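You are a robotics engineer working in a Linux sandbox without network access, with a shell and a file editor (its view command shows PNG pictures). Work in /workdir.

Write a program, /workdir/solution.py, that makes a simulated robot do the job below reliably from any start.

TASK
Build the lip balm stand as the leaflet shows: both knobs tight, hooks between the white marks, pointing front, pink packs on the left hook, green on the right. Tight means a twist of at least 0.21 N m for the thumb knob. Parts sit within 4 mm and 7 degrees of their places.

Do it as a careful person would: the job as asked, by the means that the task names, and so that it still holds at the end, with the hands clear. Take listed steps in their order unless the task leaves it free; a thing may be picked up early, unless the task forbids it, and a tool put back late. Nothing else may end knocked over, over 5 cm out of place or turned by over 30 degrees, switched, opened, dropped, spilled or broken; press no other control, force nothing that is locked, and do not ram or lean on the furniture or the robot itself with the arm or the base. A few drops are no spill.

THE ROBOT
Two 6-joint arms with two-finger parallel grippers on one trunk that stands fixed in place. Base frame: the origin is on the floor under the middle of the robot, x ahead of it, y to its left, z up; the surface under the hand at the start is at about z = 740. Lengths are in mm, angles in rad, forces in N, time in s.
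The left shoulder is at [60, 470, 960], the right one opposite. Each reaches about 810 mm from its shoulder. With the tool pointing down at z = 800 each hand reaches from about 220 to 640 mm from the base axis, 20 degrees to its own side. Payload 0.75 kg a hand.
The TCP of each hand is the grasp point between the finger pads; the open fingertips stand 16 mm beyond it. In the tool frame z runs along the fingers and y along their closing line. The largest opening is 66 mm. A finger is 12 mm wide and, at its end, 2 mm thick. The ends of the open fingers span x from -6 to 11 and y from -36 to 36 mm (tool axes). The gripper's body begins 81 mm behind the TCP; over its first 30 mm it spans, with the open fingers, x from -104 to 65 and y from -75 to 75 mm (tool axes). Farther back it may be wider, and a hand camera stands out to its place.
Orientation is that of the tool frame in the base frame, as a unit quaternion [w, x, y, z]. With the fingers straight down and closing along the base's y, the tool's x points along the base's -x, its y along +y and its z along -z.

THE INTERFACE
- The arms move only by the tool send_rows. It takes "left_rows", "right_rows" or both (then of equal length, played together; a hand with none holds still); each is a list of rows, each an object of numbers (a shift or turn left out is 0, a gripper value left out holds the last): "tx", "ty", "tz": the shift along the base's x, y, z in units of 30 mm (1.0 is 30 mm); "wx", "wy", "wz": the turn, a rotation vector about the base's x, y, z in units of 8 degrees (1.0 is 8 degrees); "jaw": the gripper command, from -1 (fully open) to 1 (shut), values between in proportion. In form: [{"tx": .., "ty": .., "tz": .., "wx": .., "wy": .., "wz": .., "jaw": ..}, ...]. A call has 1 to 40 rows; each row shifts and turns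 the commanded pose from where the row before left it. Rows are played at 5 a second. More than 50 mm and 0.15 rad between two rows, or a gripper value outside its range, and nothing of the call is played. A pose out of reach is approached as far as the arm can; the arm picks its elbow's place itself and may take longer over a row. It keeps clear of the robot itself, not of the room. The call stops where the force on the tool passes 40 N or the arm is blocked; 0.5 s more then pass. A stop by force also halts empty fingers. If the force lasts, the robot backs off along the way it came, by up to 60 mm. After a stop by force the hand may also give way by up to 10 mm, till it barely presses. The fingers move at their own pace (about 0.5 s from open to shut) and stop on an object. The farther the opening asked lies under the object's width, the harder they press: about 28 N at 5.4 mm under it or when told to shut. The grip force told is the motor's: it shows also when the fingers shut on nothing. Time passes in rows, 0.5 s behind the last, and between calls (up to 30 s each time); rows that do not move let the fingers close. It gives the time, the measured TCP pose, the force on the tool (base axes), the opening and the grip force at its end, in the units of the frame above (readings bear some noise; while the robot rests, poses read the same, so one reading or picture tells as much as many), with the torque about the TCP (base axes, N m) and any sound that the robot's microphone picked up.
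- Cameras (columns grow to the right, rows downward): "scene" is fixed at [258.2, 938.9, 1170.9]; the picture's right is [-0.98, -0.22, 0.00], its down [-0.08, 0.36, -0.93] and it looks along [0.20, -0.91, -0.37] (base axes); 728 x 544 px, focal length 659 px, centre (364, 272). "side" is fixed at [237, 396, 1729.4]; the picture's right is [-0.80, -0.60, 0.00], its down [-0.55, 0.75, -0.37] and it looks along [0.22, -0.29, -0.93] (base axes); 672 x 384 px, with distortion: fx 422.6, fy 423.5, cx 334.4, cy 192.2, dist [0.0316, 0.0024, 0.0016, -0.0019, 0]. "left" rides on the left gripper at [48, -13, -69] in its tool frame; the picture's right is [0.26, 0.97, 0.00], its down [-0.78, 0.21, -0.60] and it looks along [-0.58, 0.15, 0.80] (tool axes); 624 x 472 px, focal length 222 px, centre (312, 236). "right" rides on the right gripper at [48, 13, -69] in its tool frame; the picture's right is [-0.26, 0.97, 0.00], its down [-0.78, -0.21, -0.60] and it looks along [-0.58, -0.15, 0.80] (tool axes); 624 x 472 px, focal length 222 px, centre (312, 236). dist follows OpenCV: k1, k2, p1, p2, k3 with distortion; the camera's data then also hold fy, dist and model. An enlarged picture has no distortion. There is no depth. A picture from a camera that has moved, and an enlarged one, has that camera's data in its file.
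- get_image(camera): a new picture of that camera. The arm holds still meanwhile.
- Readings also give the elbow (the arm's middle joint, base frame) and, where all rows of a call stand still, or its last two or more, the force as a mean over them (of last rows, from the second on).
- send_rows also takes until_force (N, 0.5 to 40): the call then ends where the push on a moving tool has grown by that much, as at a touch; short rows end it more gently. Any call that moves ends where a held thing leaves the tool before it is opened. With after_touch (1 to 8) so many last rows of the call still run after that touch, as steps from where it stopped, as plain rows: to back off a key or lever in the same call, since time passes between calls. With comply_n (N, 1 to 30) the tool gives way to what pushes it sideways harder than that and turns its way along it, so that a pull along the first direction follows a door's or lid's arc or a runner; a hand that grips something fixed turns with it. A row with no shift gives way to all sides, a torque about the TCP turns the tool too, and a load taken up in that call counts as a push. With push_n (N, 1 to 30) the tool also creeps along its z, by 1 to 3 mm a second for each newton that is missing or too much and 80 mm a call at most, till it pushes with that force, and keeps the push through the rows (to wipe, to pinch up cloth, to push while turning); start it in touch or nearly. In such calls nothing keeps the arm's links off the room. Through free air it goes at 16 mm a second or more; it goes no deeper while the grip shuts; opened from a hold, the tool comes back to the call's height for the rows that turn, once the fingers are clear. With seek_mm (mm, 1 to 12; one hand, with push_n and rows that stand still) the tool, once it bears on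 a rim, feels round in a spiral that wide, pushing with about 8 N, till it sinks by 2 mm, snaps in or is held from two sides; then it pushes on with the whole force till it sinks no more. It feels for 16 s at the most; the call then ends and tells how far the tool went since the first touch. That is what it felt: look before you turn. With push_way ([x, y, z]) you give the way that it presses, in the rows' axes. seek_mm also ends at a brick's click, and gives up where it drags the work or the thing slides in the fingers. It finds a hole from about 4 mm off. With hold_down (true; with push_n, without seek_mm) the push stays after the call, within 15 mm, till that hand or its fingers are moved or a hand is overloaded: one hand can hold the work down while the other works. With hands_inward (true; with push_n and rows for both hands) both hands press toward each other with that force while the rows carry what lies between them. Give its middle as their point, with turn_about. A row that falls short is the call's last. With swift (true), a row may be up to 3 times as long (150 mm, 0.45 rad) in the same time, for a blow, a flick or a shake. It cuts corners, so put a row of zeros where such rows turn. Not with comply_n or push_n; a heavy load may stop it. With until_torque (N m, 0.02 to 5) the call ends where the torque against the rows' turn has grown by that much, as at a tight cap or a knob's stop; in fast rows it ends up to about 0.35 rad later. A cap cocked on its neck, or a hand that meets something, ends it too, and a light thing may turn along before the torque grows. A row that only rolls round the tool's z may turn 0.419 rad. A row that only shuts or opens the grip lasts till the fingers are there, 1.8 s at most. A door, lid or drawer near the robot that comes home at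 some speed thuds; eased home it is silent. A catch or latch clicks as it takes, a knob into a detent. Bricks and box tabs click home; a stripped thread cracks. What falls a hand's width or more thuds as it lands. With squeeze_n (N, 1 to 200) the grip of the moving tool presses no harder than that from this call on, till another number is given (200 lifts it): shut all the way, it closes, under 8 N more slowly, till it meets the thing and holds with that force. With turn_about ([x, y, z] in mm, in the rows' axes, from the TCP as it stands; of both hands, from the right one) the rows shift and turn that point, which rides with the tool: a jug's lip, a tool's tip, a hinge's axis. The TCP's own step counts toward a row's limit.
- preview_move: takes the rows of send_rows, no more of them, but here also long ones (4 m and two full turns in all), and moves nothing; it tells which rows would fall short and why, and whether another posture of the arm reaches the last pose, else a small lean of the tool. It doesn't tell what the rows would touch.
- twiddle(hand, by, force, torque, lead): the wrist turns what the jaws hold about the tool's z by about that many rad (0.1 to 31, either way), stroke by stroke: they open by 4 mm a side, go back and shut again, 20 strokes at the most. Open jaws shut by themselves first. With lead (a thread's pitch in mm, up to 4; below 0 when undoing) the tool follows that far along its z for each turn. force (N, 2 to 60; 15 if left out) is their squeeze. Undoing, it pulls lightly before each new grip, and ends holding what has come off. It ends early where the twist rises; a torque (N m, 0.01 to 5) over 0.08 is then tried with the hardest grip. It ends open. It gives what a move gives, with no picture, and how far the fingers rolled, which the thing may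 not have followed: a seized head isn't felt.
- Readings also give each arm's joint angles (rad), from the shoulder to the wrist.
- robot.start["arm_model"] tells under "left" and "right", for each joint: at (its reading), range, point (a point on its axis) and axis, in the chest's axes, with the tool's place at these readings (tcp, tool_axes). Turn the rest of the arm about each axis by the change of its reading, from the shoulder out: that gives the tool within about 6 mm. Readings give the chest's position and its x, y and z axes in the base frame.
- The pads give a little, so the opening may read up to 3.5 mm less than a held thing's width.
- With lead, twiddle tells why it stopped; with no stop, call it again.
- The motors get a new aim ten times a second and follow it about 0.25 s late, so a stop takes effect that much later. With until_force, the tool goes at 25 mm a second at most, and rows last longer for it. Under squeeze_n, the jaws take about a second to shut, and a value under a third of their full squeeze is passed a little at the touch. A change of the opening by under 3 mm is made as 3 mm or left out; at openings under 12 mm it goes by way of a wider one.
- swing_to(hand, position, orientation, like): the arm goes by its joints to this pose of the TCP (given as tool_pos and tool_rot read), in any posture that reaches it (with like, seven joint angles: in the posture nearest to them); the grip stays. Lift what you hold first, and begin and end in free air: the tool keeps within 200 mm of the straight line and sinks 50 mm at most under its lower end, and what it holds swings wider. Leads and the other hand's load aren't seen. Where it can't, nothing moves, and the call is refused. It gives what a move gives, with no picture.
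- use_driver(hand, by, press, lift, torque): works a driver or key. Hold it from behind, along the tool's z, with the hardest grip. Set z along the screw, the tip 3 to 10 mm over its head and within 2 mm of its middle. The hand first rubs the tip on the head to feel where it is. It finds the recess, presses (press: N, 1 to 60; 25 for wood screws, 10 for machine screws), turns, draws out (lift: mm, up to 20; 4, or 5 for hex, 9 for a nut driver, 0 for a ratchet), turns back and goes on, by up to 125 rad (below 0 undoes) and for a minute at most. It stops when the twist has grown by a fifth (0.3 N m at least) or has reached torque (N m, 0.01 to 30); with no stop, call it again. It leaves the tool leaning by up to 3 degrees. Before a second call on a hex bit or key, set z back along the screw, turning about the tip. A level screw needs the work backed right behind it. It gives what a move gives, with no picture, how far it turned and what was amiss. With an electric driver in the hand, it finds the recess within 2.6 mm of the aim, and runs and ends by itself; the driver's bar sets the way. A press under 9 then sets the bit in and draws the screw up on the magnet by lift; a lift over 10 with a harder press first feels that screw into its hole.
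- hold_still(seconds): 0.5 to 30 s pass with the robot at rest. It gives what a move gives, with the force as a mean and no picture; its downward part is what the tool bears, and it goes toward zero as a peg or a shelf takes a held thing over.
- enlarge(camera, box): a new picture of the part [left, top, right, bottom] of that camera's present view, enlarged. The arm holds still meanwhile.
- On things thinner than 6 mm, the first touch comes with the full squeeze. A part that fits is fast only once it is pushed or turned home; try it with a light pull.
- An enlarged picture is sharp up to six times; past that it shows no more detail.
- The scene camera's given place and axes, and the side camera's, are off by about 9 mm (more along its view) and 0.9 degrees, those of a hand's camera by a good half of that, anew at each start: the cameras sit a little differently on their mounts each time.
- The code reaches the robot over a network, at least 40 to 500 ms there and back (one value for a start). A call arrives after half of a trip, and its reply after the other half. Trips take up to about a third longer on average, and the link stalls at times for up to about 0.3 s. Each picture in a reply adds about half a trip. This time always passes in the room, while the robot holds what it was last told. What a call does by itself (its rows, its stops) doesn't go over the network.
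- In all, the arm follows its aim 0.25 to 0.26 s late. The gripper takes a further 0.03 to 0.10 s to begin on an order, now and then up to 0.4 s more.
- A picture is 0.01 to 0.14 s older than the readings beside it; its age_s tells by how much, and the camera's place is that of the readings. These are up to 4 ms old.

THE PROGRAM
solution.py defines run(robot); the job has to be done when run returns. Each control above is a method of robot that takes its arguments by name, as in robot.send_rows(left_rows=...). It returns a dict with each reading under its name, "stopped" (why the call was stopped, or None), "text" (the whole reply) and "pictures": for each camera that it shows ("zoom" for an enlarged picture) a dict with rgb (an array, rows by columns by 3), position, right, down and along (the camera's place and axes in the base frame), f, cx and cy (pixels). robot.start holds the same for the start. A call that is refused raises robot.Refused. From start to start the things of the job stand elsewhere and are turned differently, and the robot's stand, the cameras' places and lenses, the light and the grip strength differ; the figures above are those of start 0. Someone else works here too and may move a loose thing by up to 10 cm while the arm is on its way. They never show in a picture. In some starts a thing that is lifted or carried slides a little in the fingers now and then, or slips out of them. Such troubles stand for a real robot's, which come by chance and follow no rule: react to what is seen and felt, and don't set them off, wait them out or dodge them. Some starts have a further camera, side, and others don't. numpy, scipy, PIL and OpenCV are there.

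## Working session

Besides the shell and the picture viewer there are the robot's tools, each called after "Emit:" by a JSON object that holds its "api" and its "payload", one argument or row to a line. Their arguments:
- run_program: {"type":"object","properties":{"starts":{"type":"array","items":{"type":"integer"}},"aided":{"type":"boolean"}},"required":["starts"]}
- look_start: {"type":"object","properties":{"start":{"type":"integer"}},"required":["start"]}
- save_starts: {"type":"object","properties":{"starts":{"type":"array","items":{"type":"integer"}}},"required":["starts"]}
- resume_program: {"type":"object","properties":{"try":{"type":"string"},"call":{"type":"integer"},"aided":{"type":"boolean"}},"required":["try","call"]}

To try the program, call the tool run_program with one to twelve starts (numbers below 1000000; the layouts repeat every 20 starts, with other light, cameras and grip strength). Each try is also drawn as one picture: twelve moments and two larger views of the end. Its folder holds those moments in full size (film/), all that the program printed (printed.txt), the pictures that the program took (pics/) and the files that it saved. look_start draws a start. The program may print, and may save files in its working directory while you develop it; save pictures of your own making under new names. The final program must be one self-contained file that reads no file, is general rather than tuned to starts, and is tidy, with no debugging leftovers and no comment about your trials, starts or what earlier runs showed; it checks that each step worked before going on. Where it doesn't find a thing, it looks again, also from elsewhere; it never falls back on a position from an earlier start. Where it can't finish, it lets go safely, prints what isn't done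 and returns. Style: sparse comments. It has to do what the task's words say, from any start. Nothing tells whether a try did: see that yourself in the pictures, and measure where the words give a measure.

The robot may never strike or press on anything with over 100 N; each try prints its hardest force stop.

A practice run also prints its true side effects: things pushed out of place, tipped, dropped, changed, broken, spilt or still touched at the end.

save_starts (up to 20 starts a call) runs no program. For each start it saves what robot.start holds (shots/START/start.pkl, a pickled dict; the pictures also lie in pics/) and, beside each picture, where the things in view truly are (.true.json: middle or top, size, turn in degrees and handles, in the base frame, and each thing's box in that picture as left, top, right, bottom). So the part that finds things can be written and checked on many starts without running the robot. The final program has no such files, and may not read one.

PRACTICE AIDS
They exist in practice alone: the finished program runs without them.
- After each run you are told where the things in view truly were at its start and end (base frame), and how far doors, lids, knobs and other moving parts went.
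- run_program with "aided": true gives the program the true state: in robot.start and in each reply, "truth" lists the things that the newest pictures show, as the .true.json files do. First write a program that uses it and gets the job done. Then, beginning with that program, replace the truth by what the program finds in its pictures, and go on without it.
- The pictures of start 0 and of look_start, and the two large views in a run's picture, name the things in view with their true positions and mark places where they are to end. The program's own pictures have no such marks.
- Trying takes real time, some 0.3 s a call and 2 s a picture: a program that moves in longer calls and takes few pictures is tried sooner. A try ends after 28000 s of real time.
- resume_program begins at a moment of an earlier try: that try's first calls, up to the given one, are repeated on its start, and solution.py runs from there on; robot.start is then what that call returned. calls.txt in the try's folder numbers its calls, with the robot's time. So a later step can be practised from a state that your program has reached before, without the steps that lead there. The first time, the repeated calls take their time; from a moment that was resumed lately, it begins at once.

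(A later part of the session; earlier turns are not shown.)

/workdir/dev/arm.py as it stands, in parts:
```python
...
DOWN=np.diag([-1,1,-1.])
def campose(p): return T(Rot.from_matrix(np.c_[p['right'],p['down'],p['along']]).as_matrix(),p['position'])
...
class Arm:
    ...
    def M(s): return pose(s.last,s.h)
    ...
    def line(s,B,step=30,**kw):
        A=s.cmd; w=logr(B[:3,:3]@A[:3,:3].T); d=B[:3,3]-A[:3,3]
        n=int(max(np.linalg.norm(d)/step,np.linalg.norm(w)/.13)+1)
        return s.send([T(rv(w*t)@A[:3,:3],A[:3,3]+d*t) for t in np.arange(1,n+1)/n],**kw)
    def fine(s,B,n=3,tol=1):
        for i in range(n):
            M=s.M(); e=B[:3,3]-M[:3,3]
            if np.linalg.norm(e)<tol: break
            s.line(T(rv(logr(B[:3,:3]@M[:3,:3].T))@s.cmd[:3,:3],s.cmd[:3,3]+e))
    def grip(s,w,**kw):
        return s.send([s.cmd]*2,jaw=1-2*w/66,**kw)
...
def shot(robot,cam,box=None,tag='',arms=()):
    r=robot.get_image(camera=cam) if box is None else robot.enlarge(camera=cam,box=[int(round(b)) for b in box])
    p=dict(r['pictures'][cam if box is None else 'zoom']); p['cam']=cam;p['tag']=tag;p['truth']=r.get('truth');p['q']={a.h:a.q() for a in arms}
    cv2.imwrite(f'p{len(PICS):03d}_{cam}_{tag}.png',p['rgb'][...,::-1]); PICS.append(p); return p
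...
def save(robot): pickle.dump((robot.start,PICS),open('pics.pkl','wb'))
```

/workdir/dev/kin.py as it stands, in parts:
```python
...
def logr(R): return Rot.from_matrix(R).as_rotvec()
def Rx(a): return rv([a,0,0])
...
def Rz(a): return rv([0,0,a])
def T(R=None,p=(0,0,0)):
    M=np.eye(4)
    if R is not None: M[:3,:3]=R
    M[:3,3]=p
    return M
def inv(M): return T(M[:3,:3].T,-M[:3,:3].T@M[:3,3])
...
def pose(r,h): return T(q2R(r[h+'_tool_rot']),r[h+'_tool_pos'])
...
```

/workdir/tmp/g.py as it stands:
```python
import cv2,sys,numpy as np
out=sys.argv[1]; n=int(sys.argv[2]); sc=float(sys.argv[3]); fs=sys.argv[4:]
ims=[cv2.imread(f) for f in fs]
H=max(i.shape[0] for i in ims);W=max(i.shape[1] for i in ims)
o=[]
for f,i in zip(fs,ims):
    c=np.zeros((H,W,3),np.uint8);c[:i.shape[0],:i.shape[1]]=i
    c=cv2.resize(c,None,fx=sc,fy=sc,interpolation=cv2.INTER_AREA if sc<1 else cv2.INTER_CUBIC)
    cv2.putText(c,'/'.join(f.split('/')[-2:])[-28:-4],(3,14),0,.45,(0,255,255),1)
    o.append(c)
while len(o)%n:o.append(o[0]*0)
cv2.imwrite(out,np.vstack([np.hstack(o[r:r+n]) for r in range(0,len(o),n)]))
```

View /workdir/tmp/a.png

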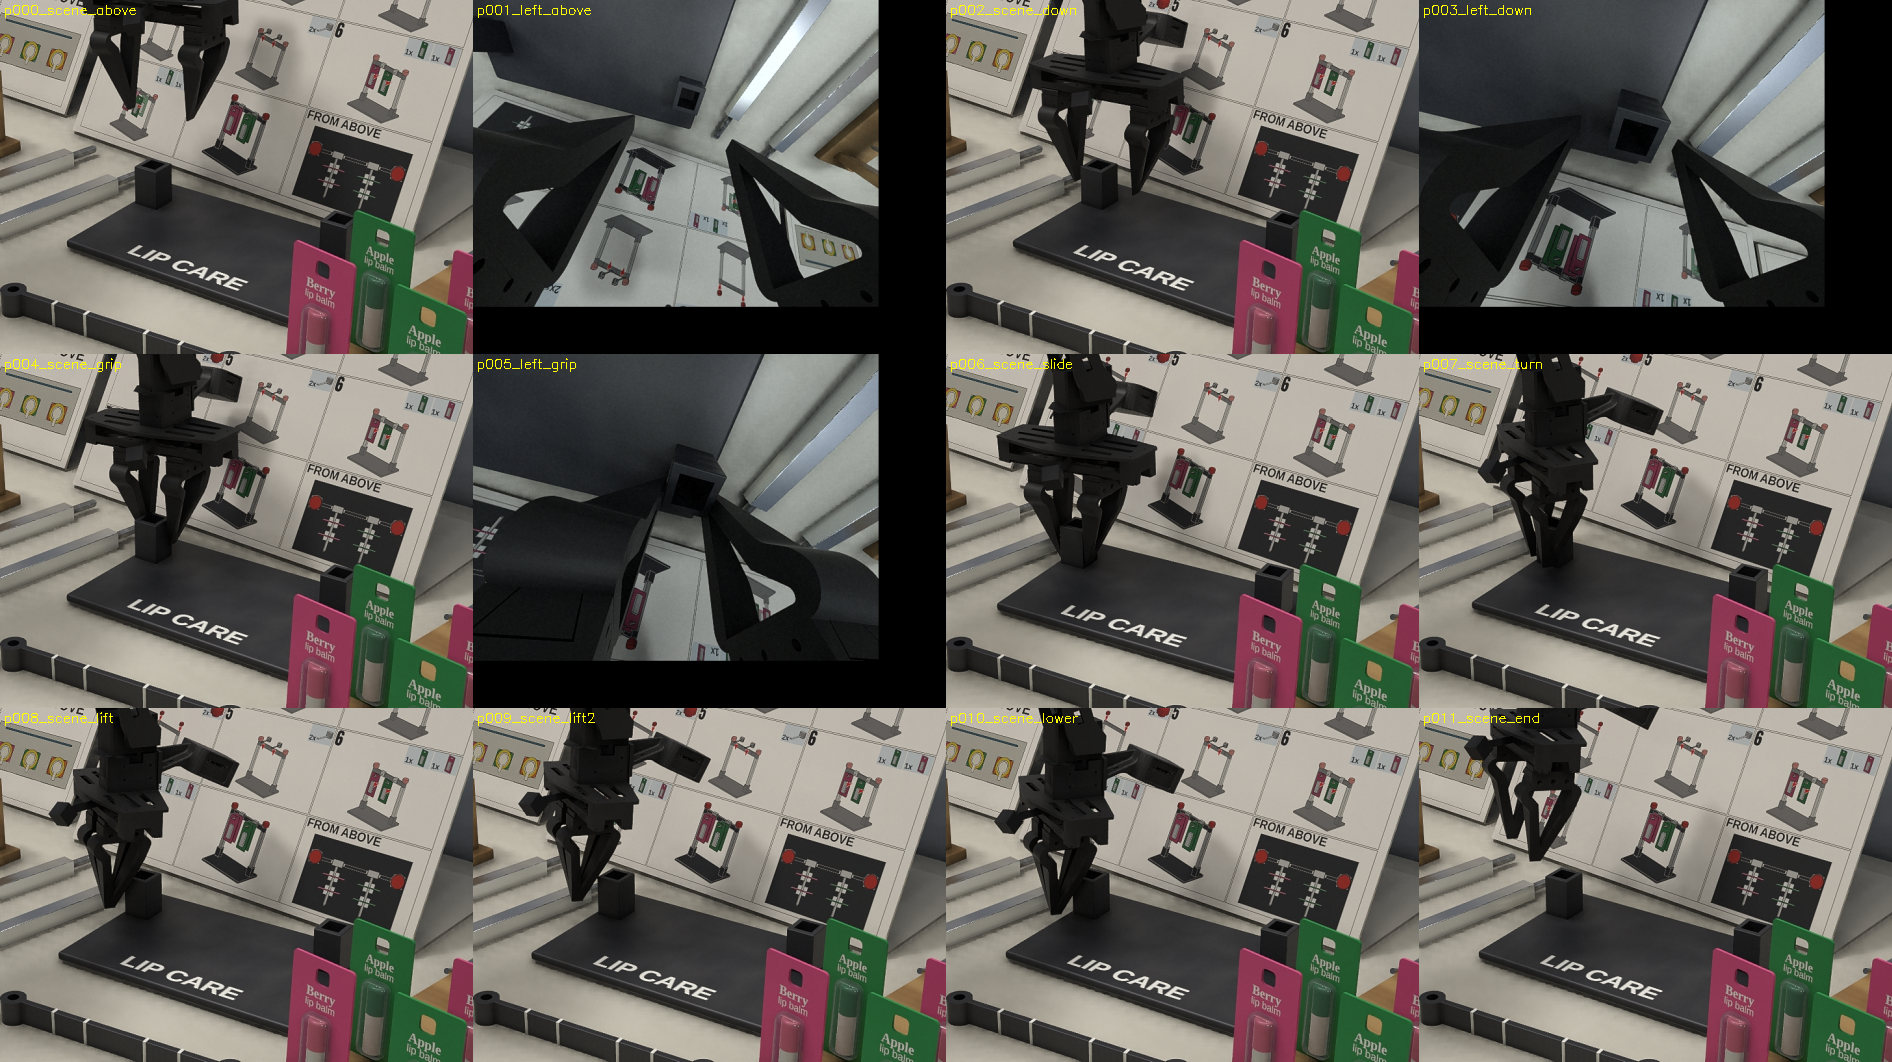

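```bash
cd /workdir; cat > solution.py <<'E'
import sys; sys.path.insert(0,'/workdir/dev')
from arm import *
def tr(r,n): return [t for t in r['truth'] if t['name']==n]
def run(robot):
    L=Arm(robot,'left');R=Arm(robot,'right')
    def st(tag):
        r=robot.hold_still(seconds=.6); L.last=r
        p=shot(robot,'scene',[180,200,530,460],tag=tag)
        print(tag,L.M()[:3,3],'yaw',np.degrees(logr(L.M()[:3,:3]@DOWN.T)).round(1),'cmd',L.cmd[:3,3].round(1),'w',r['left_width'],'F',r['left_mean force'],r['left_torque'],[(t['centre'],t['yaw'],t['tilt']) for t in p['truth'] if t['name']=='stand foot'])
    R.line(T(DOWN,[300,-300,1050]))
    f=tr(robot.start,'stand foot')[0]; Rf=Rz(np.radians(f['yaw'])); S=np.array(f['centre'])+Rf@[-98.5,45,0]+[-7,0,0]
    G=T(Rz(np.radians(5))@DOWN,[S[0],S[1],850])
    L.line(G); L.fine(G)
    G[2,3]=776; L.line(G,step=15); L.fine(G)
    L.grip(0); st('grip'); shot(robot,'left',tag='grip')
    P=np.array(f['centre'])+Rf@[20,-10,0]; P[2]=776
    A=L.cmd.copy()
    for k in range(1,7):
        a=np.radians(12*k)
        L.line(T(Rz(a),P-Rz(a)@P+[-9*k,0,0])@A,step=6); st(f'turn{k}')
        if L.last['left_width']<10: break
    L.grip(66); L.line(T(None,[0,0,100])@L.cmd); st('end')
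    save(robot)
E
```

```text
(no output)
```

Emit:
{"api": "run_program", "payload": {
  "starts": [18],
  "aided": true
}}

```text
start 18: the program ran to its end; ended at 28 s after 24 calls; force stops 0; side effects: none; picture: runs/010_start18/film.png
truly, at the start (base frame, mm): stand foot middle [549.0, 153.0, 764.0], turned -85.0 degrees; square post middle [501.0, 322.0, 748.0], turned -95.0 degrees; square post middle [518.0, 401.0, 748.0], turned -96.0 degrees; cross bar middle [383.0, 121.0, 750.0], turned 100.0 degrees; display hook middle [614.0, -56.0, 787.0], turned -95.0 degrees; lip balm pack middle [416.0, -39.0, 801.0], turned -95.0 degrees; lip balm pack middle [473.0, -128.0, 801.0], turned -95.0 degrees; display hook middle [607.0, -140.0, 787.0], turned -95.0 degrees; lip balm pack middle [408.0, -122.0, 801.0], turned -95.0 degrees; lip balm pack middle [481.0, -44.0, 801.0], turned -95.0 degrees; thumb knob middle [309.0, 301.0, 750.0], turned 117.0 degrees; thumb knob middle [305.0, 396.0, 750.0], turned 94.0 degrees; parts block middle [534.0, -91.0, 768.0], turned -95.0 degrees; lotion pump middle [398.0, 484.0, 815.0], turned 0.0 degrees; lotion pump middle [473.0, 484.0, 815.0], turned 0.0 degrees
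truly, at the end (base frame, mm): stand foot middle [518.0, 172.0, 764.0], turned -67.0 degrees; square post middle [501.0, 322.0, 748.0], turned -95.0 degrees; square post middle [518.0, 401.0, 748.0], turned -96.0 degrees; cross bar middle [383.0, 121.0, 750.0], turned 100.0 degrees; display hook middle [614.0, -56.0, 787.0], turned -95.0 degrees; lip balm pack middle [416.0, -39.0, 801.0], turned -95.0 degrees; lip balm pack middle [473.0, -128.0, 801.0], turned -95.0 degrees; display hook middle [607.0, -140.0, 787.0], turned -95.0 degrees; lip balm pack middle [408.0, -122.0, 801.0], turned -95.0 degrees; lip balm pack middle [481.0, -44.0, 801.0], turned -95.0 degrees; thumb knob middle [309.0, 301.0, 750.0], turned 117.0 degrees; thumb knob middle [305.0, 396.0, 750.0], turned 94.0 degrees; lotion pump middle [473.0, 484.0, 815.0], turned 0.0 degrees; lotion pump middle [398.0, 484.0, 815.0], turned 0.0 degrees; pump rack middle [473.0, 490.0, 785.0], turned -90.0 degrees; lotion pump middle [548.0, 484.0, 815.0], turned 0.0 degrees
grip [578.4 254.1 772.6] yaw [ 0.1 -0.1  4.9] cmd [581.4 251.7 774.9] w 25.1 F [-2.46, 1.07, 1.95] [0.07, -0.07, 0.03] [([549.0, 153.0, 764.0], -85.0, 0)]
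turn1 [546.2 259.6 767.5] yaw [ 0.6 -0.7 15.1] cmd [546.6 257.5 774.9] w 25.7 F [22.02, -8.63, 0.05] [0.06, -0.11, -0.34] [([540.0, 159.0, 764.0], -78.0, 0)]
turn2 [512.1 262.2 767.9] yaw [ 0.7 -0.7 28.2] cmd [511.3 257.9 774.9] w 25.4 F [23.17, -8.7, 0.06] [0.24, 0.23, -0.08] [([527.0, 165.0, 764.0], -71.0, 0)]
left stopped: stopped in row 6 (left hand): the held thing left the tool; the commanded pose is now the measured one
turn3 [474.1 257.6 765.5] yaw [ 1.8  0.5 39.7] cmd [476.4 252.7 774.9] w 0.0 F [-4.3, 1.96, -0.13] [-0.16, -0.19, 0.01] [([518.0, 172.0, 764.0], -67.0, 0)]
end [472.5 258.5 850.6] yaw [ 2.9  1.4 39.8] cmd [476.4 252.7 874.9] w 66.0 F [0.35, -0.13, -6.71] [-0.07, -0.29, -0.05] [([518.0, 172.0, 764.0], -67.0, 0)]
```

```bash
cd /workdir; cat > solution.py <<'E'
import sys; sys.path.insert(0,'/workdir/dev')
from arm import *
def tr(r,n): return [t for t in r['truth'] if t['name']==n]
def run(robot):
    L=Arm(robot,'left');R=Arm(robot,'right')
    def st(tag,box=[180,200,530,460]):
        r=robot.hold_still(seconds=.6); L.last=r
        p=shot(robot,'scene',box,tag=tag)
        print(tag,L.M()[:3,3],'yaw',np.degrees(logr(L.M()[:3,:3]@DOWN.T)).round(1),'cmd',L.cmd[:3,3].round(1),'w',r['left_width'],'F',r['left_mean force'],r['left_torque'],[(t['centre'],t['yaw'],t['tilt']) for t in p['truth'] if t['name']=='stand foot'])
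    R.line(T(DOWN,[300,-300,1050]))
    f=tr(robot.start,'stand foot')[0]; Rf=Rz(np.radians(f['yaw'])); S=np.array(f['centre'])+Rf@[-98.5,45,0]+[-3,0,0]
    G=T(Rz(np.radians(5))@DOWN,[S[0],S[1],850])
    L.line(G,jaw=1); L.fine(G)
    G[2,3]=812; L.line(G,step=15); L.fine(G)
    st('over',[270,260,390,350]); shot(robot,'left',[230,130,420,270],tag='over')
    L.line(T(None,[0,0,-30])@L.cmd,step=4); st('in',[270,260,390,350]); shot(robot,'left',[230,130,420,270],tag='in')
    P=np.array(f['centre'])+Rf@[20,-10,0]; P[2]=776
    A=L.cmd.copy()
    for k in range(1,7):
        a=np.radians(12*k)
        L.line(T(Rz(a*.7)@A[:3,:3],P+Rz(a)@(A[:3,3]-P)+[-5*k,0,0]),step=6); st(f'turn{k}')
    L.line(T(None,[0,0,100])@L.cmd); st('end')
    save(robot)
E
```

```text
(no output)
```

Emit:
{"api": "run_program", "payload": {
  "starts": [18],
  "aided": true
}}

```text
start 18: the program ran to its end; ended at 40 s after 36 calls; force stops 0; side effects: none; picture: runs/011_start18/film.png
truly, at the start (base frame, mm): stand foot middle [549.0, 153.0, 764.0], turned -85.0 degrees; square post middle [501.0, 322.0, 748.0], turned -95.0 degrees; square post middle [518.0, 401.0, 748.0], turned -96.0 degrees; cross bar middle [383.0, 121.0, 750.0], turned 100.0 degrees; display hook middle [614.0, -56.0, 787.0], turned -95.0 degrees; lip balm pack middle [416.0, -39.0, 801.0], turned -95.0 degrees; lip balm pack middle [473.0, -128.0, 801.0], turned -95.0 degrees; display hook middle [607.0, -140.0, 787.0], turned -95.0 degrees; lip balm pack middle [408.0, -122.0, 801.0], turned -95.0 degrees; lip balm pack middle [481.0, -44.0, 801.0], turned -95.0 degrees; thumb knob middle [309.0, 301.0, 750.0], turned 117.0 degrees; thumb knob middle [305.0, 396.0, 750.0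], turned 94.0 degrees; parts block middle [534.0, -91.0, 768.0], turned -95.0 degrees; lotion pump middle [398.0, 484.0, 815.0], turned 0.0 degrees; lotion pump middle [473.0, 484.0, 815.0], turned 0.0 degrees
truly, at the end (base frame, mm): stand foot middle [473.0, 141.0, 764.0], turned -42.0 degrees; square post middle [501.0, 322.0, 748.0], turned -95.0 degrees; square post middle [518.0, 401.0, 748.0], turned -96.0 degrees; cross bar middle [358.0, 110.0, 750.0], turned 115.0 degrees; display hook middle [614.0, -56.0, 787.0], turned -95.0 degrees; lip balm pack middle [416.0, -39.0, 801.0], turned -95.0 degrees; lip balm pack middle [473.0, -128.0, 801.0], turned -95.0 degrees; display hook middle [607.0, -140.0, 787.0], turned -95.0 degrees; lip balm pack middle [408.0, -122.0, 801.0], turned -95.0 degrees; lip balm pack middle [481.0, -44.0, 801.0], turned -95.0 degrees; thumb knob middle [309.0, 301.0, 750.0], turned 117.0 degrees; thumb knob middle [305.0, 396.0, 750.0], turned 94.0 degrees; lotion pump middle [398.0, 484.0, 815.0], turned 0.0 degrees; lotion pump middle [473.0, 484.0, 815.0], turned 0.0 degrees; pump rack middle [473.0, 490.0, 785.0], turned -90.0 degrees; lotion pump middle [548.0, 484.0, 815.0], turned 0.0 degrees
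over [583.  255.3 811.9] yaw [0.  0.2 4.9] cmd [585.5 253.4 812. ] w 0.0 F [-18.16, 7.82, 1.17] [-0.18, -0.21, -0.05] [([549.0, 153.0, 764.0], -85.0, 0)]
in [587.7 253.  802.6] yaw [-0.7 -1.3  4.9] cmd [585.5 253.4 782. ] w 0.0 F [3.83, -1.08, 22.1] [0.11, 0.61, -0.03] [([549.0, 153.0, 764.0], -85.0, 0)]
turn1 [566.2 259.9 798.5] yaw [-1.5 -3.2 13.4] cmd [554.3 260.  782. ] w 0.0 F [29.05, -9.15, 10.53] [-0.04, 0.32, 0.02] [([547.0, 154.0, 764.0], -84.0, 0)]
turn2 [538.3 267.5 798.7] yaw [-1.4 -3.2 22.3] cmd [522.3 261.1 782. ] w 0.0 F [25.67, -4.3, 10.08] [-0.21, -0.1, 0.08] [([534.0, 160.0, 764.0], -76.0, 0)]
turn3 [510.1 269.4 798.9] yaw [-1.3 -3.4 31.2] cmd [490.7 256.5 782. ] w 0.0 F [25.52, 1.06, 10.67] [-0.06, 0.07, 0.09] [([520.0, 163.0, 764.0], -68.0, 0)]
turn4 [483.5 264.9 799.1] yaw [-1.1 -3.6 40.3] cmd [460.6 246.5 782. ] w 0.0 F [22.57, 7.78, 12.14] [-0.19, -0.16, 0.07] [([507.0, 161.0, 764.0], -61.0, 0)]
turn5 [456.6 253.6 798.9] yaw [-0.8 -3.7 48.5] cmd [433.2 231.5 782. ] w 0.0 F [21.13, 11.27, 14.98] [-0.05, -0.03, 0.07] [([493.0, 154.0, 764.0], -53.0, 0)]
turn6 [439.2 242.4 799. ] yaw [-0.6 -3.4 58.4] cmd [409.3 212.2 782. ] w 0.0 F [21.27, 18.88, 17.1] [-0.18, -0.02, 0.22] [([484.0, 146.0, 764.0], -48.0, 0)]
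end [402.3 217.5 869.1] yaw [ 3.   0.5 55.4] cmd [409.3 212.2 882. ] w 0.0 F [1.12, -0.21, -7.58] [-0.1, -0.25, -0.01] [([473.0, 141.0, 764.0], -42.0, 0)]
```

```bash
cd /workdir/runs/011_start18; python3 ../../tmp/g.py ../../tmp/a.png 4 .55 p00[0-9]*.png p01[01]*.png
```

```text
(no output)
```

View /workdir/tmp/a.png

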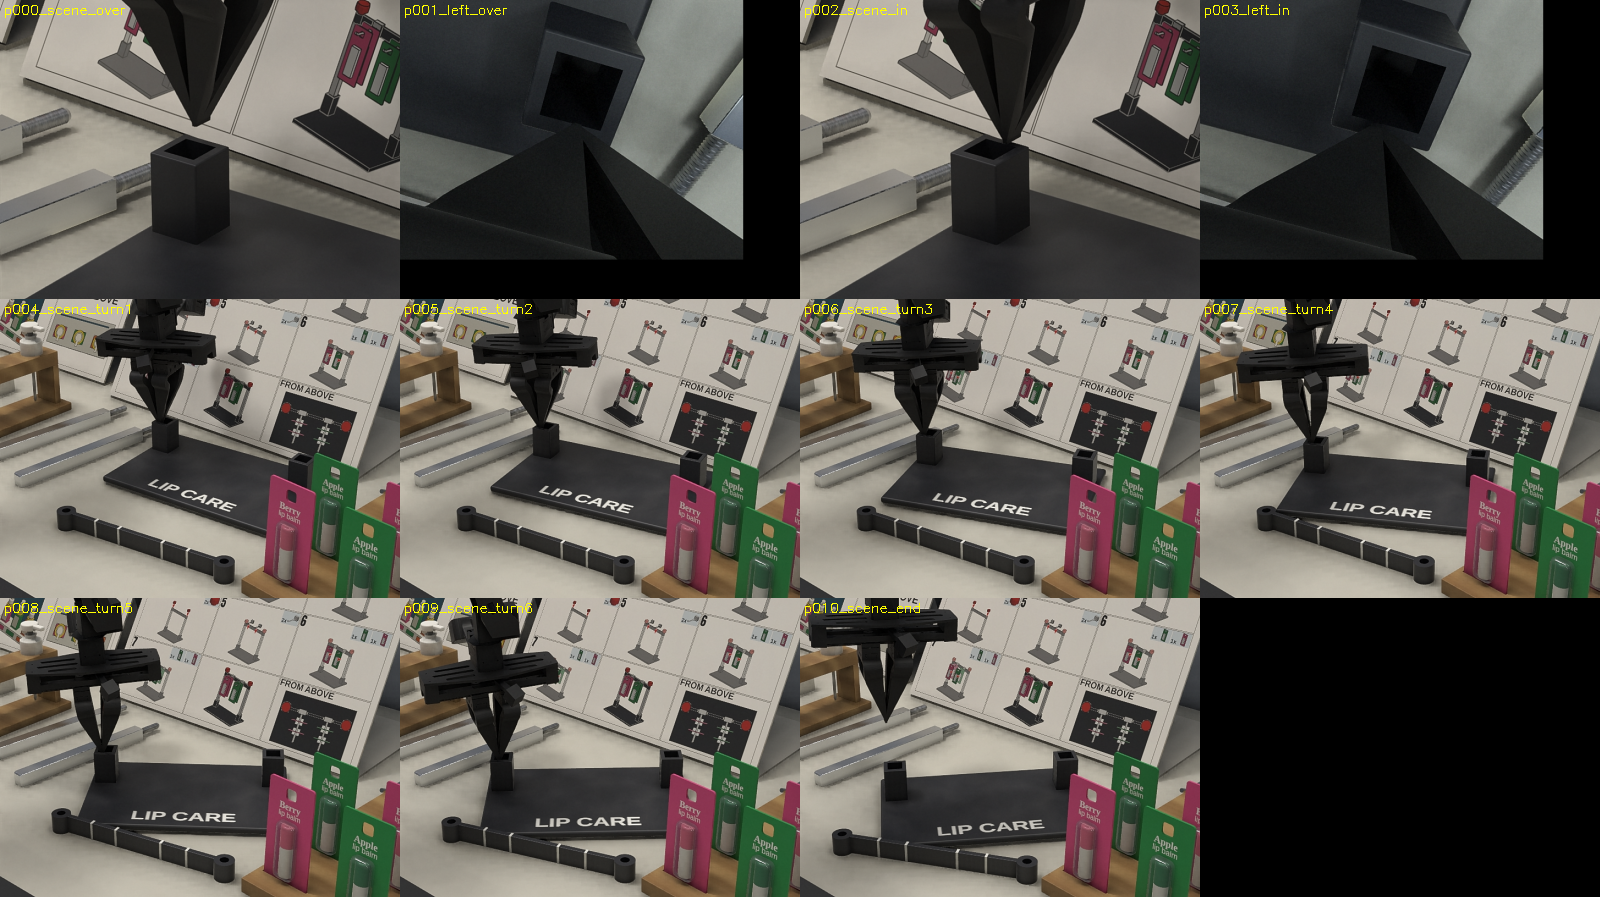

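```bash
cd /workdir
cat > dev/shape.py <<'E'
import cv2
import numpy as np
from kin import *

class Shape:
    """Edges (centre line, bevel radius, the two face normals) and convex solids that hide them."""
    def __init__(s,tone=None):
        s.E=[]; s.solids=[]; s.tone=tone; s.ng=0; s._a=None
    def edge(s,a,b,n1,n2,r=0.,side=0,w=1.,pol=1,group=None):
        if group is None: s.ng+=1; group=s.ng
        s.E.append(np.r_[a,b,n1,n2,r,side,w,pol,group])
    def loop(s,pts,n,w=1.,pol=1,wall=0,r=0.,smooth=False):
        """Closed outline, anticlockwise about n; wall 1: rim of a solid, -1: rim of a hole, 0: print."""
        pts=np.asarray(pts,float); n=np.asarray(n,float); g0=s.ng
        for i in range(len(pts)):
            a,b=pts[i],pts[(i+1)%len(pts)]; o=np.cross(b-a,n); o/=np.linalg.norm(o)
            g=g0+1+(i*6//len(pts) if smooth else i)
            if wall>0: s.edge(a-r*(o+n),b-r*(o+n),n,o,r,0,w,pol,g)
            else: s.edge(a,b,n,o*(wall if wall else 1),0,2 if wall==0 else 3,w,pol,g)
        s.ng=g
    def hull(s,pts):
        from scipy.spatial import ConvexHull
        s.solids.append(np.unique(ConvexHull(np.asarray(pts,float)).equations.round(4),axis=0))
    def box(s,lo,hi,r=0.,skip=(),w=1.,solid=True,wz=None):
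        lo=np.array(lo,float);hi=np.array(hi,float);I=np.eye(3)
        for k in range(3):
            i,j=(k+1)%3,(k+2)%3
            for si in(-1,1):
                for sj in(-1,1):
                    if si*(i+1) in skip or sj*(j+1) in skip: continue
                    a=lo+r;b=hi-r
                    a[i]=b[i]=(hi[i]-r if si>0 else lo[i]+r); a[j]=b[j]=(hi[j]-r if sj>0 else lo[j]+r)
                    low=(i==2 and si<0)or(j==2 and sj<0)
                    s.edge(a,b,si*I[i],sj*I[j],r,w=w if wz is None or not low else wz)
        if solid: s.solids.append(np.r_[np.c_[I,-hi+r*.5],np.c_[-I,lo+r*.5]])
    def rod(s,a,b,R,ends=(1,1),w=1.,r=0.,n=24,sides=1.):
        a=np.array(a,float);b=np.array(b,float);t=(b-a)/np.linalg.norm(b-a)
        u=np.cross(t,[1,0,0] if abs(t[0])<.9 else [0,1,0]);u/=np.linalg.norm(u);v=np.cross(t,u)
        an=np.arange(n)*2*np.pi/n; ring=np.outer(np.cos(an),u)+np.outer(np.sin(an),v)
        if sides:
            for sd in(-1,1): s.edge(a+r*t,b-r*t,0*t,0*t,R,sd,w*sides)
        k=R*(1+(np.pi/n)**2/3)
        if ends[0]: s.loop(a+k*ring[::-1],-t,w*ends[0],1,1,r,True)
        if ends[1]: s.loop(b+k*ring,t,w*ends[1],1,1,r,True)
        nr=ring[::2]
        s.solids.append(np.r_[np.c_[nr,-nr@a-R*.95+r*.4],[np.r_[t,-t@b+r*.5]],[np.r_[-t,t@a+r*.5]]])
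    def arr(s):
        if s._a is None: s._a=np.array(s.E)
        return s._a
    def lines(s,eye):
        """The edges as seen from eye: ends, outward direction, visible, silhouette."""
        E=s.arr(); a,b,n1,n2,r,side=E[:,0:3],E[:,3:6],E[:,6:9],E[:,9:12],E[:,12:13],E[:,13]
        v=eye-(a+b)/2; t=b-a; t=t/np.linalg.norm(t,axis=1)[:,None]
        v=v-t*(v*t).sum(1)[:,None]; d=np.linalg.norm(v,axis=1)[:,None]+1e-9; v=v/d
        f1,f2=(n1*v).sum(1),(n2*v).sum(1); cyl=np.abs(side)==1; flat=side>=2
        u=np.cross(t,v); m=n1+n2
        u*=np.where(cyl,side,np.where((u*np.where(flat[:,None],n2,m)).sum(1)>=0,1,-1))[:,None]
        sil=cyl|((f1>0)!=(f2>0))&~flat
        vis=cyl|np.where(flat,f1>.08,(f1>0)|(f2>0))
        off=np.where(sil[:,None],u+v*r/d,m/(np.linalg.norm(m,axis=1)[:,None]+1e-9))*r
        return a+off,b+off,u,vis,sil|flat

def hidden(P,eye,solids,margin=0.,gap=.6):
    D=eye-P; L=np.linalg.norm(D,axis=1); hid=np.zeros(len(P),bool)
    for S in solids:
        num=-(P@S[:,:3].T+S[:,3]-margin); den=D@S[:,:3].T
        den=np.where(np.abs(den)<1e-9,1e-9,den); t=num/den
        lo=np.where(den<0,t,0).max(1); hi=np.where(den>0,t,1).min(1)
        hid|=(np.minimum(hi,1)-np.maximum(lo,0))*L>gap
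    return hid
def moved(solids,M):
    Mi=inv(M); return [S@Mi for S in solids]
def app(M,P): return P@M[:3,:3].T+M[:3,3]
def pix(p,Pc): return Pc[...,:2]/np.maximum(Pc[...,2:],1e-3)*p['f']+[p['cx']-.5,p['cy']-.5]

def samples(shape,C,p,others=(),step=7,most=450):
    """Visible edge points of a shape (C: its pose in the camera; others: solids in the camera's frame)."""
    eye=inv(C)[:3,3]; a,b,u,vis,sil=shape.lines(eye); E=shape.arr()
    idx=np.nonzero(vis&(E[:,14]>0))[0]; H,W=p['rgb'].shape[:2]
    n=np.maximum(2,(np.linalg.norm(b-a,axis=1)[idx]/.4).astype(int))
    e=np.repeat(idx,n); nn=np.repeat(n,n); fr=(np.arange(n.sum())-np.repeat(np.cumsum(n)-n,n)+.5)/nn
    t=(b-a)[e]; P=a[e]+t*fr[:,None]; Pc=app(C,P); x=pix(p,Pc)
    d=pix(p,app(C,P+t/nn[:,None]))-x; L=np.linalg.norm(d,axis=1)
    ok=(Pc[:,2]>15)&(x[:,0]>3)&(x[:,0]<W-4)&(x[:,1]>3)&(x[:,1]<H-4)
    c=np.cumsum(L*ok); step=max(step,c[-1]/most) if len(c) else step
    k=np.nonzero(np.diff(np.r_[0,np.floor(c/step+.5)])>0)[0]
    k=k[~hidden(P[k],eye,shape.solids,-.05)]
    k=k[~hidden(Pc[k],np.zeros(3),others)]
    nrm=np.c_[-d[k,1],d[k,0]]/(L[k,None]+1e-9)
    out=pix(p,app(C,P[k]+u[e[k]]*.2))-x[k]; nrm*=np.where((out*nrm).sum(1)>=0,1,-1)[:,None]
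    return dict(e=e[k],fr=fr[k],P=P[k],Pc=Pc[k],x=x[k],n=nrm,pol=E[e[k],15]*sil[e[k]],w=E[e[k],14],g=E[e[k],16].astype(int),step=step)

def tones(p):
    if 'log' not in p:
        im=cv2.GaussianBlur(p['rgb'].astype(np.float32),(0,0),.7)
        p['log']=np.log(im+14)
        g=p['log'].mean(2); p['grain']=float(np.median(np.abs(g[:,2:]-g[:,:-2])))+1e-3
    return p['log']
TONE={'dark':np.array([1,1,1.])/3**.5,'red':np.array([-2,1,1.])/6**.5,'pink':np.array([-1,1.3,-.3])/1.67,'green':np.array([1.3,-1,-.3])/1.67,'wood':np.array([-1,0,1.])/2**.5}
def profiles(p,S,R,tone):
    """Edge strength along each sample's normal, R pixels to either side."""
    im=tones(p); k=np.arange(-R-1,R+2,dtype=np.float32); n=S['n']; t=np.c_[-n[:,1],n[:,0]]; acc=0
    for o in(-2.4,-1.2,0,1.2,2.4):
        X=(S['x']+o*t)[:,None,:]+k[None,:,None]*n[:,None,:]; X=X.astype(np.float32)
        acc=acc+cv2.remap(im,X[...,0],X[...,1],cv2.INTER_LINEAR,borderMode=cv2.BORDER_REPLICATE)
    g=(acc[:,2:]-acc[:,:-2])/5
    mag=np.linalg.norm(g,axis=2)
    if tone:
        sg=(g@TONE[tone].astype(np.float32))*S['pol'][:,None]
        if tone=='dark': mag=np.where(S['pol'][:,None]!=0,np.where(sg>0,mag,0),mag)
        else: mag=np.where(S['pol'][:,None]!=0,np.maximum(sg,0)*1.5,mag*.6)
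    return mag
def peaks(mag,floor):
    """Sub-pixel places and strengths of the local maxima; strength 0 elsewhere."""
    a,b,c=mag[:,:-2],mag[:,1:-1],mag[:,2:]; R=mag.shape[1]//2
    pk=(b>a)&(b>=c)&(b>floor)
    pos=np.arange(-R+1,R)+np.clip(.5*(a-c)/np.minimum(a-2*b+c,-1e-6),-.5,.5)
    return pos,np.where(pk,b,0)
E
cat > dev/models.py <<'E'
from shape import *
G=dict(fl=116,fw=75,ft=8,fr=1.,sx=98.5,sy=45,so=12.5,si=8.6,sh=48,sr=.6,
 bx=98.5,bR=10,bh=20,bhole=4.6,bt=3,bz0=0,bz1=20,m1=25,m2=55,mw=1.2,
 pw=8,pl=190,pt=224,pR=4,pr=.6,
 kR=15.8,kh=21,kz=6,kr=1.,kR2=11,
 kl=150,kw=75,kt=16,ry=135,rw=65,rt=3,rh=56,
 hw=12,hf=5,hb=5,htop=2,hlow=20,hz=9,hR=2.5,hl=84,hty=93,htz=4.5,hpl=1.5,hlowb=12,
 cw=26,ch=115,ct=1,cr=3,oz=101,ow=5.5,oh=5.5,orr=3,
 )
def circ(c,R,n=24):
    a=np.arange(n)*2*np.pi/n; R=R*(1+(np.pi/n)**2/3); return np.c_[R*np.cos(a),R*np.sin(a),0*a]+c
def rect(x,y,z,c=(0,0)): return np.array([[-x,-y,z],[x,-y,z],[x,y,z],[-x,y,z]])+[c[0],c[1],0]
def rrect(w,h,r,n=4):
    P=[]
    for k,(sx,sy) in enumerate([(1,1),(-1,1),(-1,-1),(1,-1)]):
        for a in np.linspace(k,k+1,n+1)*np.pi/2: P.append([sx*(w-r)+r*np.cos(a),sy*(h-r)+r*np.sin(a)])
    return np.array(P)
def foot(g):
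    s=Shape('dark'); s.box([-g['fl'],-g['fw'],0],[g['fl'],g['fw'],g['ft']],g['fr'],wz=.3)
    for x in(-g['sx'],g['sx']):
        s.box([x-g['so'],g['sy']-g['so'],g['ft']],[x+g['so'],g['sy']+g['so'],g['sh']],g['sr'],skip=(-3,))
        s.loop(rect(g['si'],g['si'],g['sh'],(x,g['sy'])),[0,0,1],pol=1,wall=0)
    s.arr()[:,15]*=1
    return s
def bar(g):
    s=Shape('dark'); L=g['bx']-g['bR']+.5
    s.box([-L,-g['bt'],g['bz0']],[L,g['bt'],g['bz1']],.5,skip=(1,-1),wz=.3)
    for x in(-g['bx'],g['bx']):
        s.rod([x,0,0],[x,0,g['bh']],g['bR'],(.3,1))
        s.loop(circ([x,0,g['bh']],g['bhole'],16),[0,0,1],smooth=True)
    for m in(g['m1'],g['m2'],-g['m1'],-g['m2']):
        for d in(-1,1):
            x=m+d*g['mw']
            s.edge([x,-g['bt']+.6,g['bz1']],[x,g['bt']-.6,g['bz1']],[0,0,1],[d,0,0],0,2,1,-1)
            for y in(-1,1): s.edge([x,y*g['bt'],g['bz0']+1],[x,y*g['bt'],g['bz1']-1],[0,y,0],[d,0,0],0,2,1,-1)
    return s
def post(g):
    s=Shape(); w=g['pw']; s.box([-w,-w,0],[w,w,g['pl']],g['pr']); s.rod([0,0,g['pl']],[0,0,g['pt']],g['pR'],(0,1),r=.5,n=12); return s
def knob(g):
    s=Shape('red'); s.rod([0,0,g['kz']],[0,0,g['kh']],g['kR'],r=g['kr']); return s
def block(g):
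    s=Shape('wood'); s.box([-g['kw'],-g['kl'],0],[g['kw'],g['kl'],g['kt']],1,wz=.3)
    s.box([-g['rw'],g['ry']-g['rt'],g['kt']],[g['rw'],g['ry']+g['rt'],g['rh']],.8,skip=(-3,)); return s
def hook(g):
    """Origin: middle of the top of the bar that it sits on; the rod points to -y."""
    s=Shape(); w=g['hw']
    s.box([-w,-g['hf'],0],[w,g['hb'],g['htop']],.5)
    s.box([-w,-g['hf'],-g['hlow']],[w,-g['hf']+g['hpl'],0],.4,skip=(3,))
    s.box([-w,g['hb']-g['hpl'],-g['hlowb']],[w,g['hb'],0],.4,skip=(3,))
    k=[0,-g['hl'],-g['hz']+g.get('hs',0)]
    s.rod([0,-g['hf'],-g['hz']],k,g['hR'],(0,0),n=12); s.rod(k,[0,-g['hty'],-g['hz']+g['htz']],g['hR'],(0,1),n=12)
    return s
def pack(g,tone):
    """Origin: middle of the bottom edge; the print faces -y."""
    s=Shape(tone); O=rrect(g['cw'],g['ch']/2,g['cr'],3)+[0,g['ch']/2]; Hh=rrect(g['ow'],g['oh'],g['orr'],3)+[0,g['oz']]
    for y in(-1,1):
        f=lambda Q:np.c_[Q[:,0],np.full(len(Q),y*g['ct']),Q[:,1]][::-y]
        s.loop(f(O),[0,y,0],wall=1); s.loop(f(Hh),[0,y,0],wall=-1,pol=1,smooth=True)
    t=g['ct']*.9
    for lo,hi in[([-g['cw']+1,-t,1],[g['cw']-1,t,g['oz']-g['oh']]),([-g['cw']+1,-t,g['oz']+g['oh']],[g['cw']-1,t,g['ch']-.5]),([-g['cw']+1,-t,80],[-g['ow'],t,114]),([g['ow'],-t,80],[g['cw']-1,t,114]),([-12,-9.5,15],[12,9.5,75])]:
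        s.box(lo,hi,w=0)
    return s
MAKE=dict(foot=foot,bar=bar,post=post,knob=knob,block=block,hook=hook,pink=lambda g:pack(g,'pink'),green=lambda g:pack(g,'green'))
def fingers(w,m=3):
    s=Shape()
    for y in(-1,1):
        h=w/2
        s.hull([[x,y*yy,z] for x,yy,z in[(-6-m,h-m,16+m),(6+m,h-m,16+m),(-6-m,h+3+m,16+m),(6+m,h+3+m,16+m),(-16-m,h-m,-50),(16+m,h-m,-50),(-20-m,h+38+m,-45),(20+m,h+38+m,-45),(-20,h+38,-85),(20,h+38,-85),(-20,h,-85),(20,h,-85)]])
    return s
def truthpose(t):
    n=t['name'];c=np.array(t['centre']);R=Rz(np.radians(t['yaw']))
    if n=='stand foot': return 'foot',T(R,[c[0],c[1],740])
    if n=='cross bar': return 'bar',T(R,[c[0],c[1],c[2]-10])
    if n=='thumb knob': return 'knob',T(R,[c[0],c[1],740 if c[2]<755 else c[2]-10.5])
    if n=='parts block': return 'block',T(R,[c[0],c[1],740])
    if n=='square post':
        if t['tilt']>45: R=R@Rx(-np.pi/2)
        return 'post',T(R,c-R@[0,0,112])
    if n=='display hook': return 'hook',T(R,c+R@[0,44,9])
    if n=='lip balm pack': return 'pack',T(R,c-R@[0,0,57.5])
    return None,None
E
cat > tmp/ov.py <<'E'
import sys; sys.path.insert(0,'/workdir/dev')
from arm import *
from models import *
st,pics=pickle.load(open('runs/008_start18/pics.pkl','rb'))
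objs=[truthpose(t) for t in st['truth']]; objs=[(n if n!='pack' else 'pink',M) for n,M in objs if n]
ims=[]
for i in map(int,sys.argv[1:]):
    p=pics[i]; C=inv(campose(p)); im=p['rgb'][...,::-1].copy()
    X=inv(pose(st,p['cam']))@campose(st['pictures'][p['cam']])
    occ=moved(fingers(66).solids,inv(X))
    for n,M in objs:
        S=samples(MAKE[n](G),C@M,p,occ,step=3,most=2000)
        for x in S['x']: cv2.circle(im,tuple(np.round(x).astype(int)),1,(0,255,255),-1)
    ims.append(im)
cv2.imwrite('tmp/a.png',np.vstack([np.hstack(ims[:3]),np.hstack(ims[3:6])]))
E
python3 tmp/ov.py 0 9 12 22 27 34
```

```text
(no output)
```

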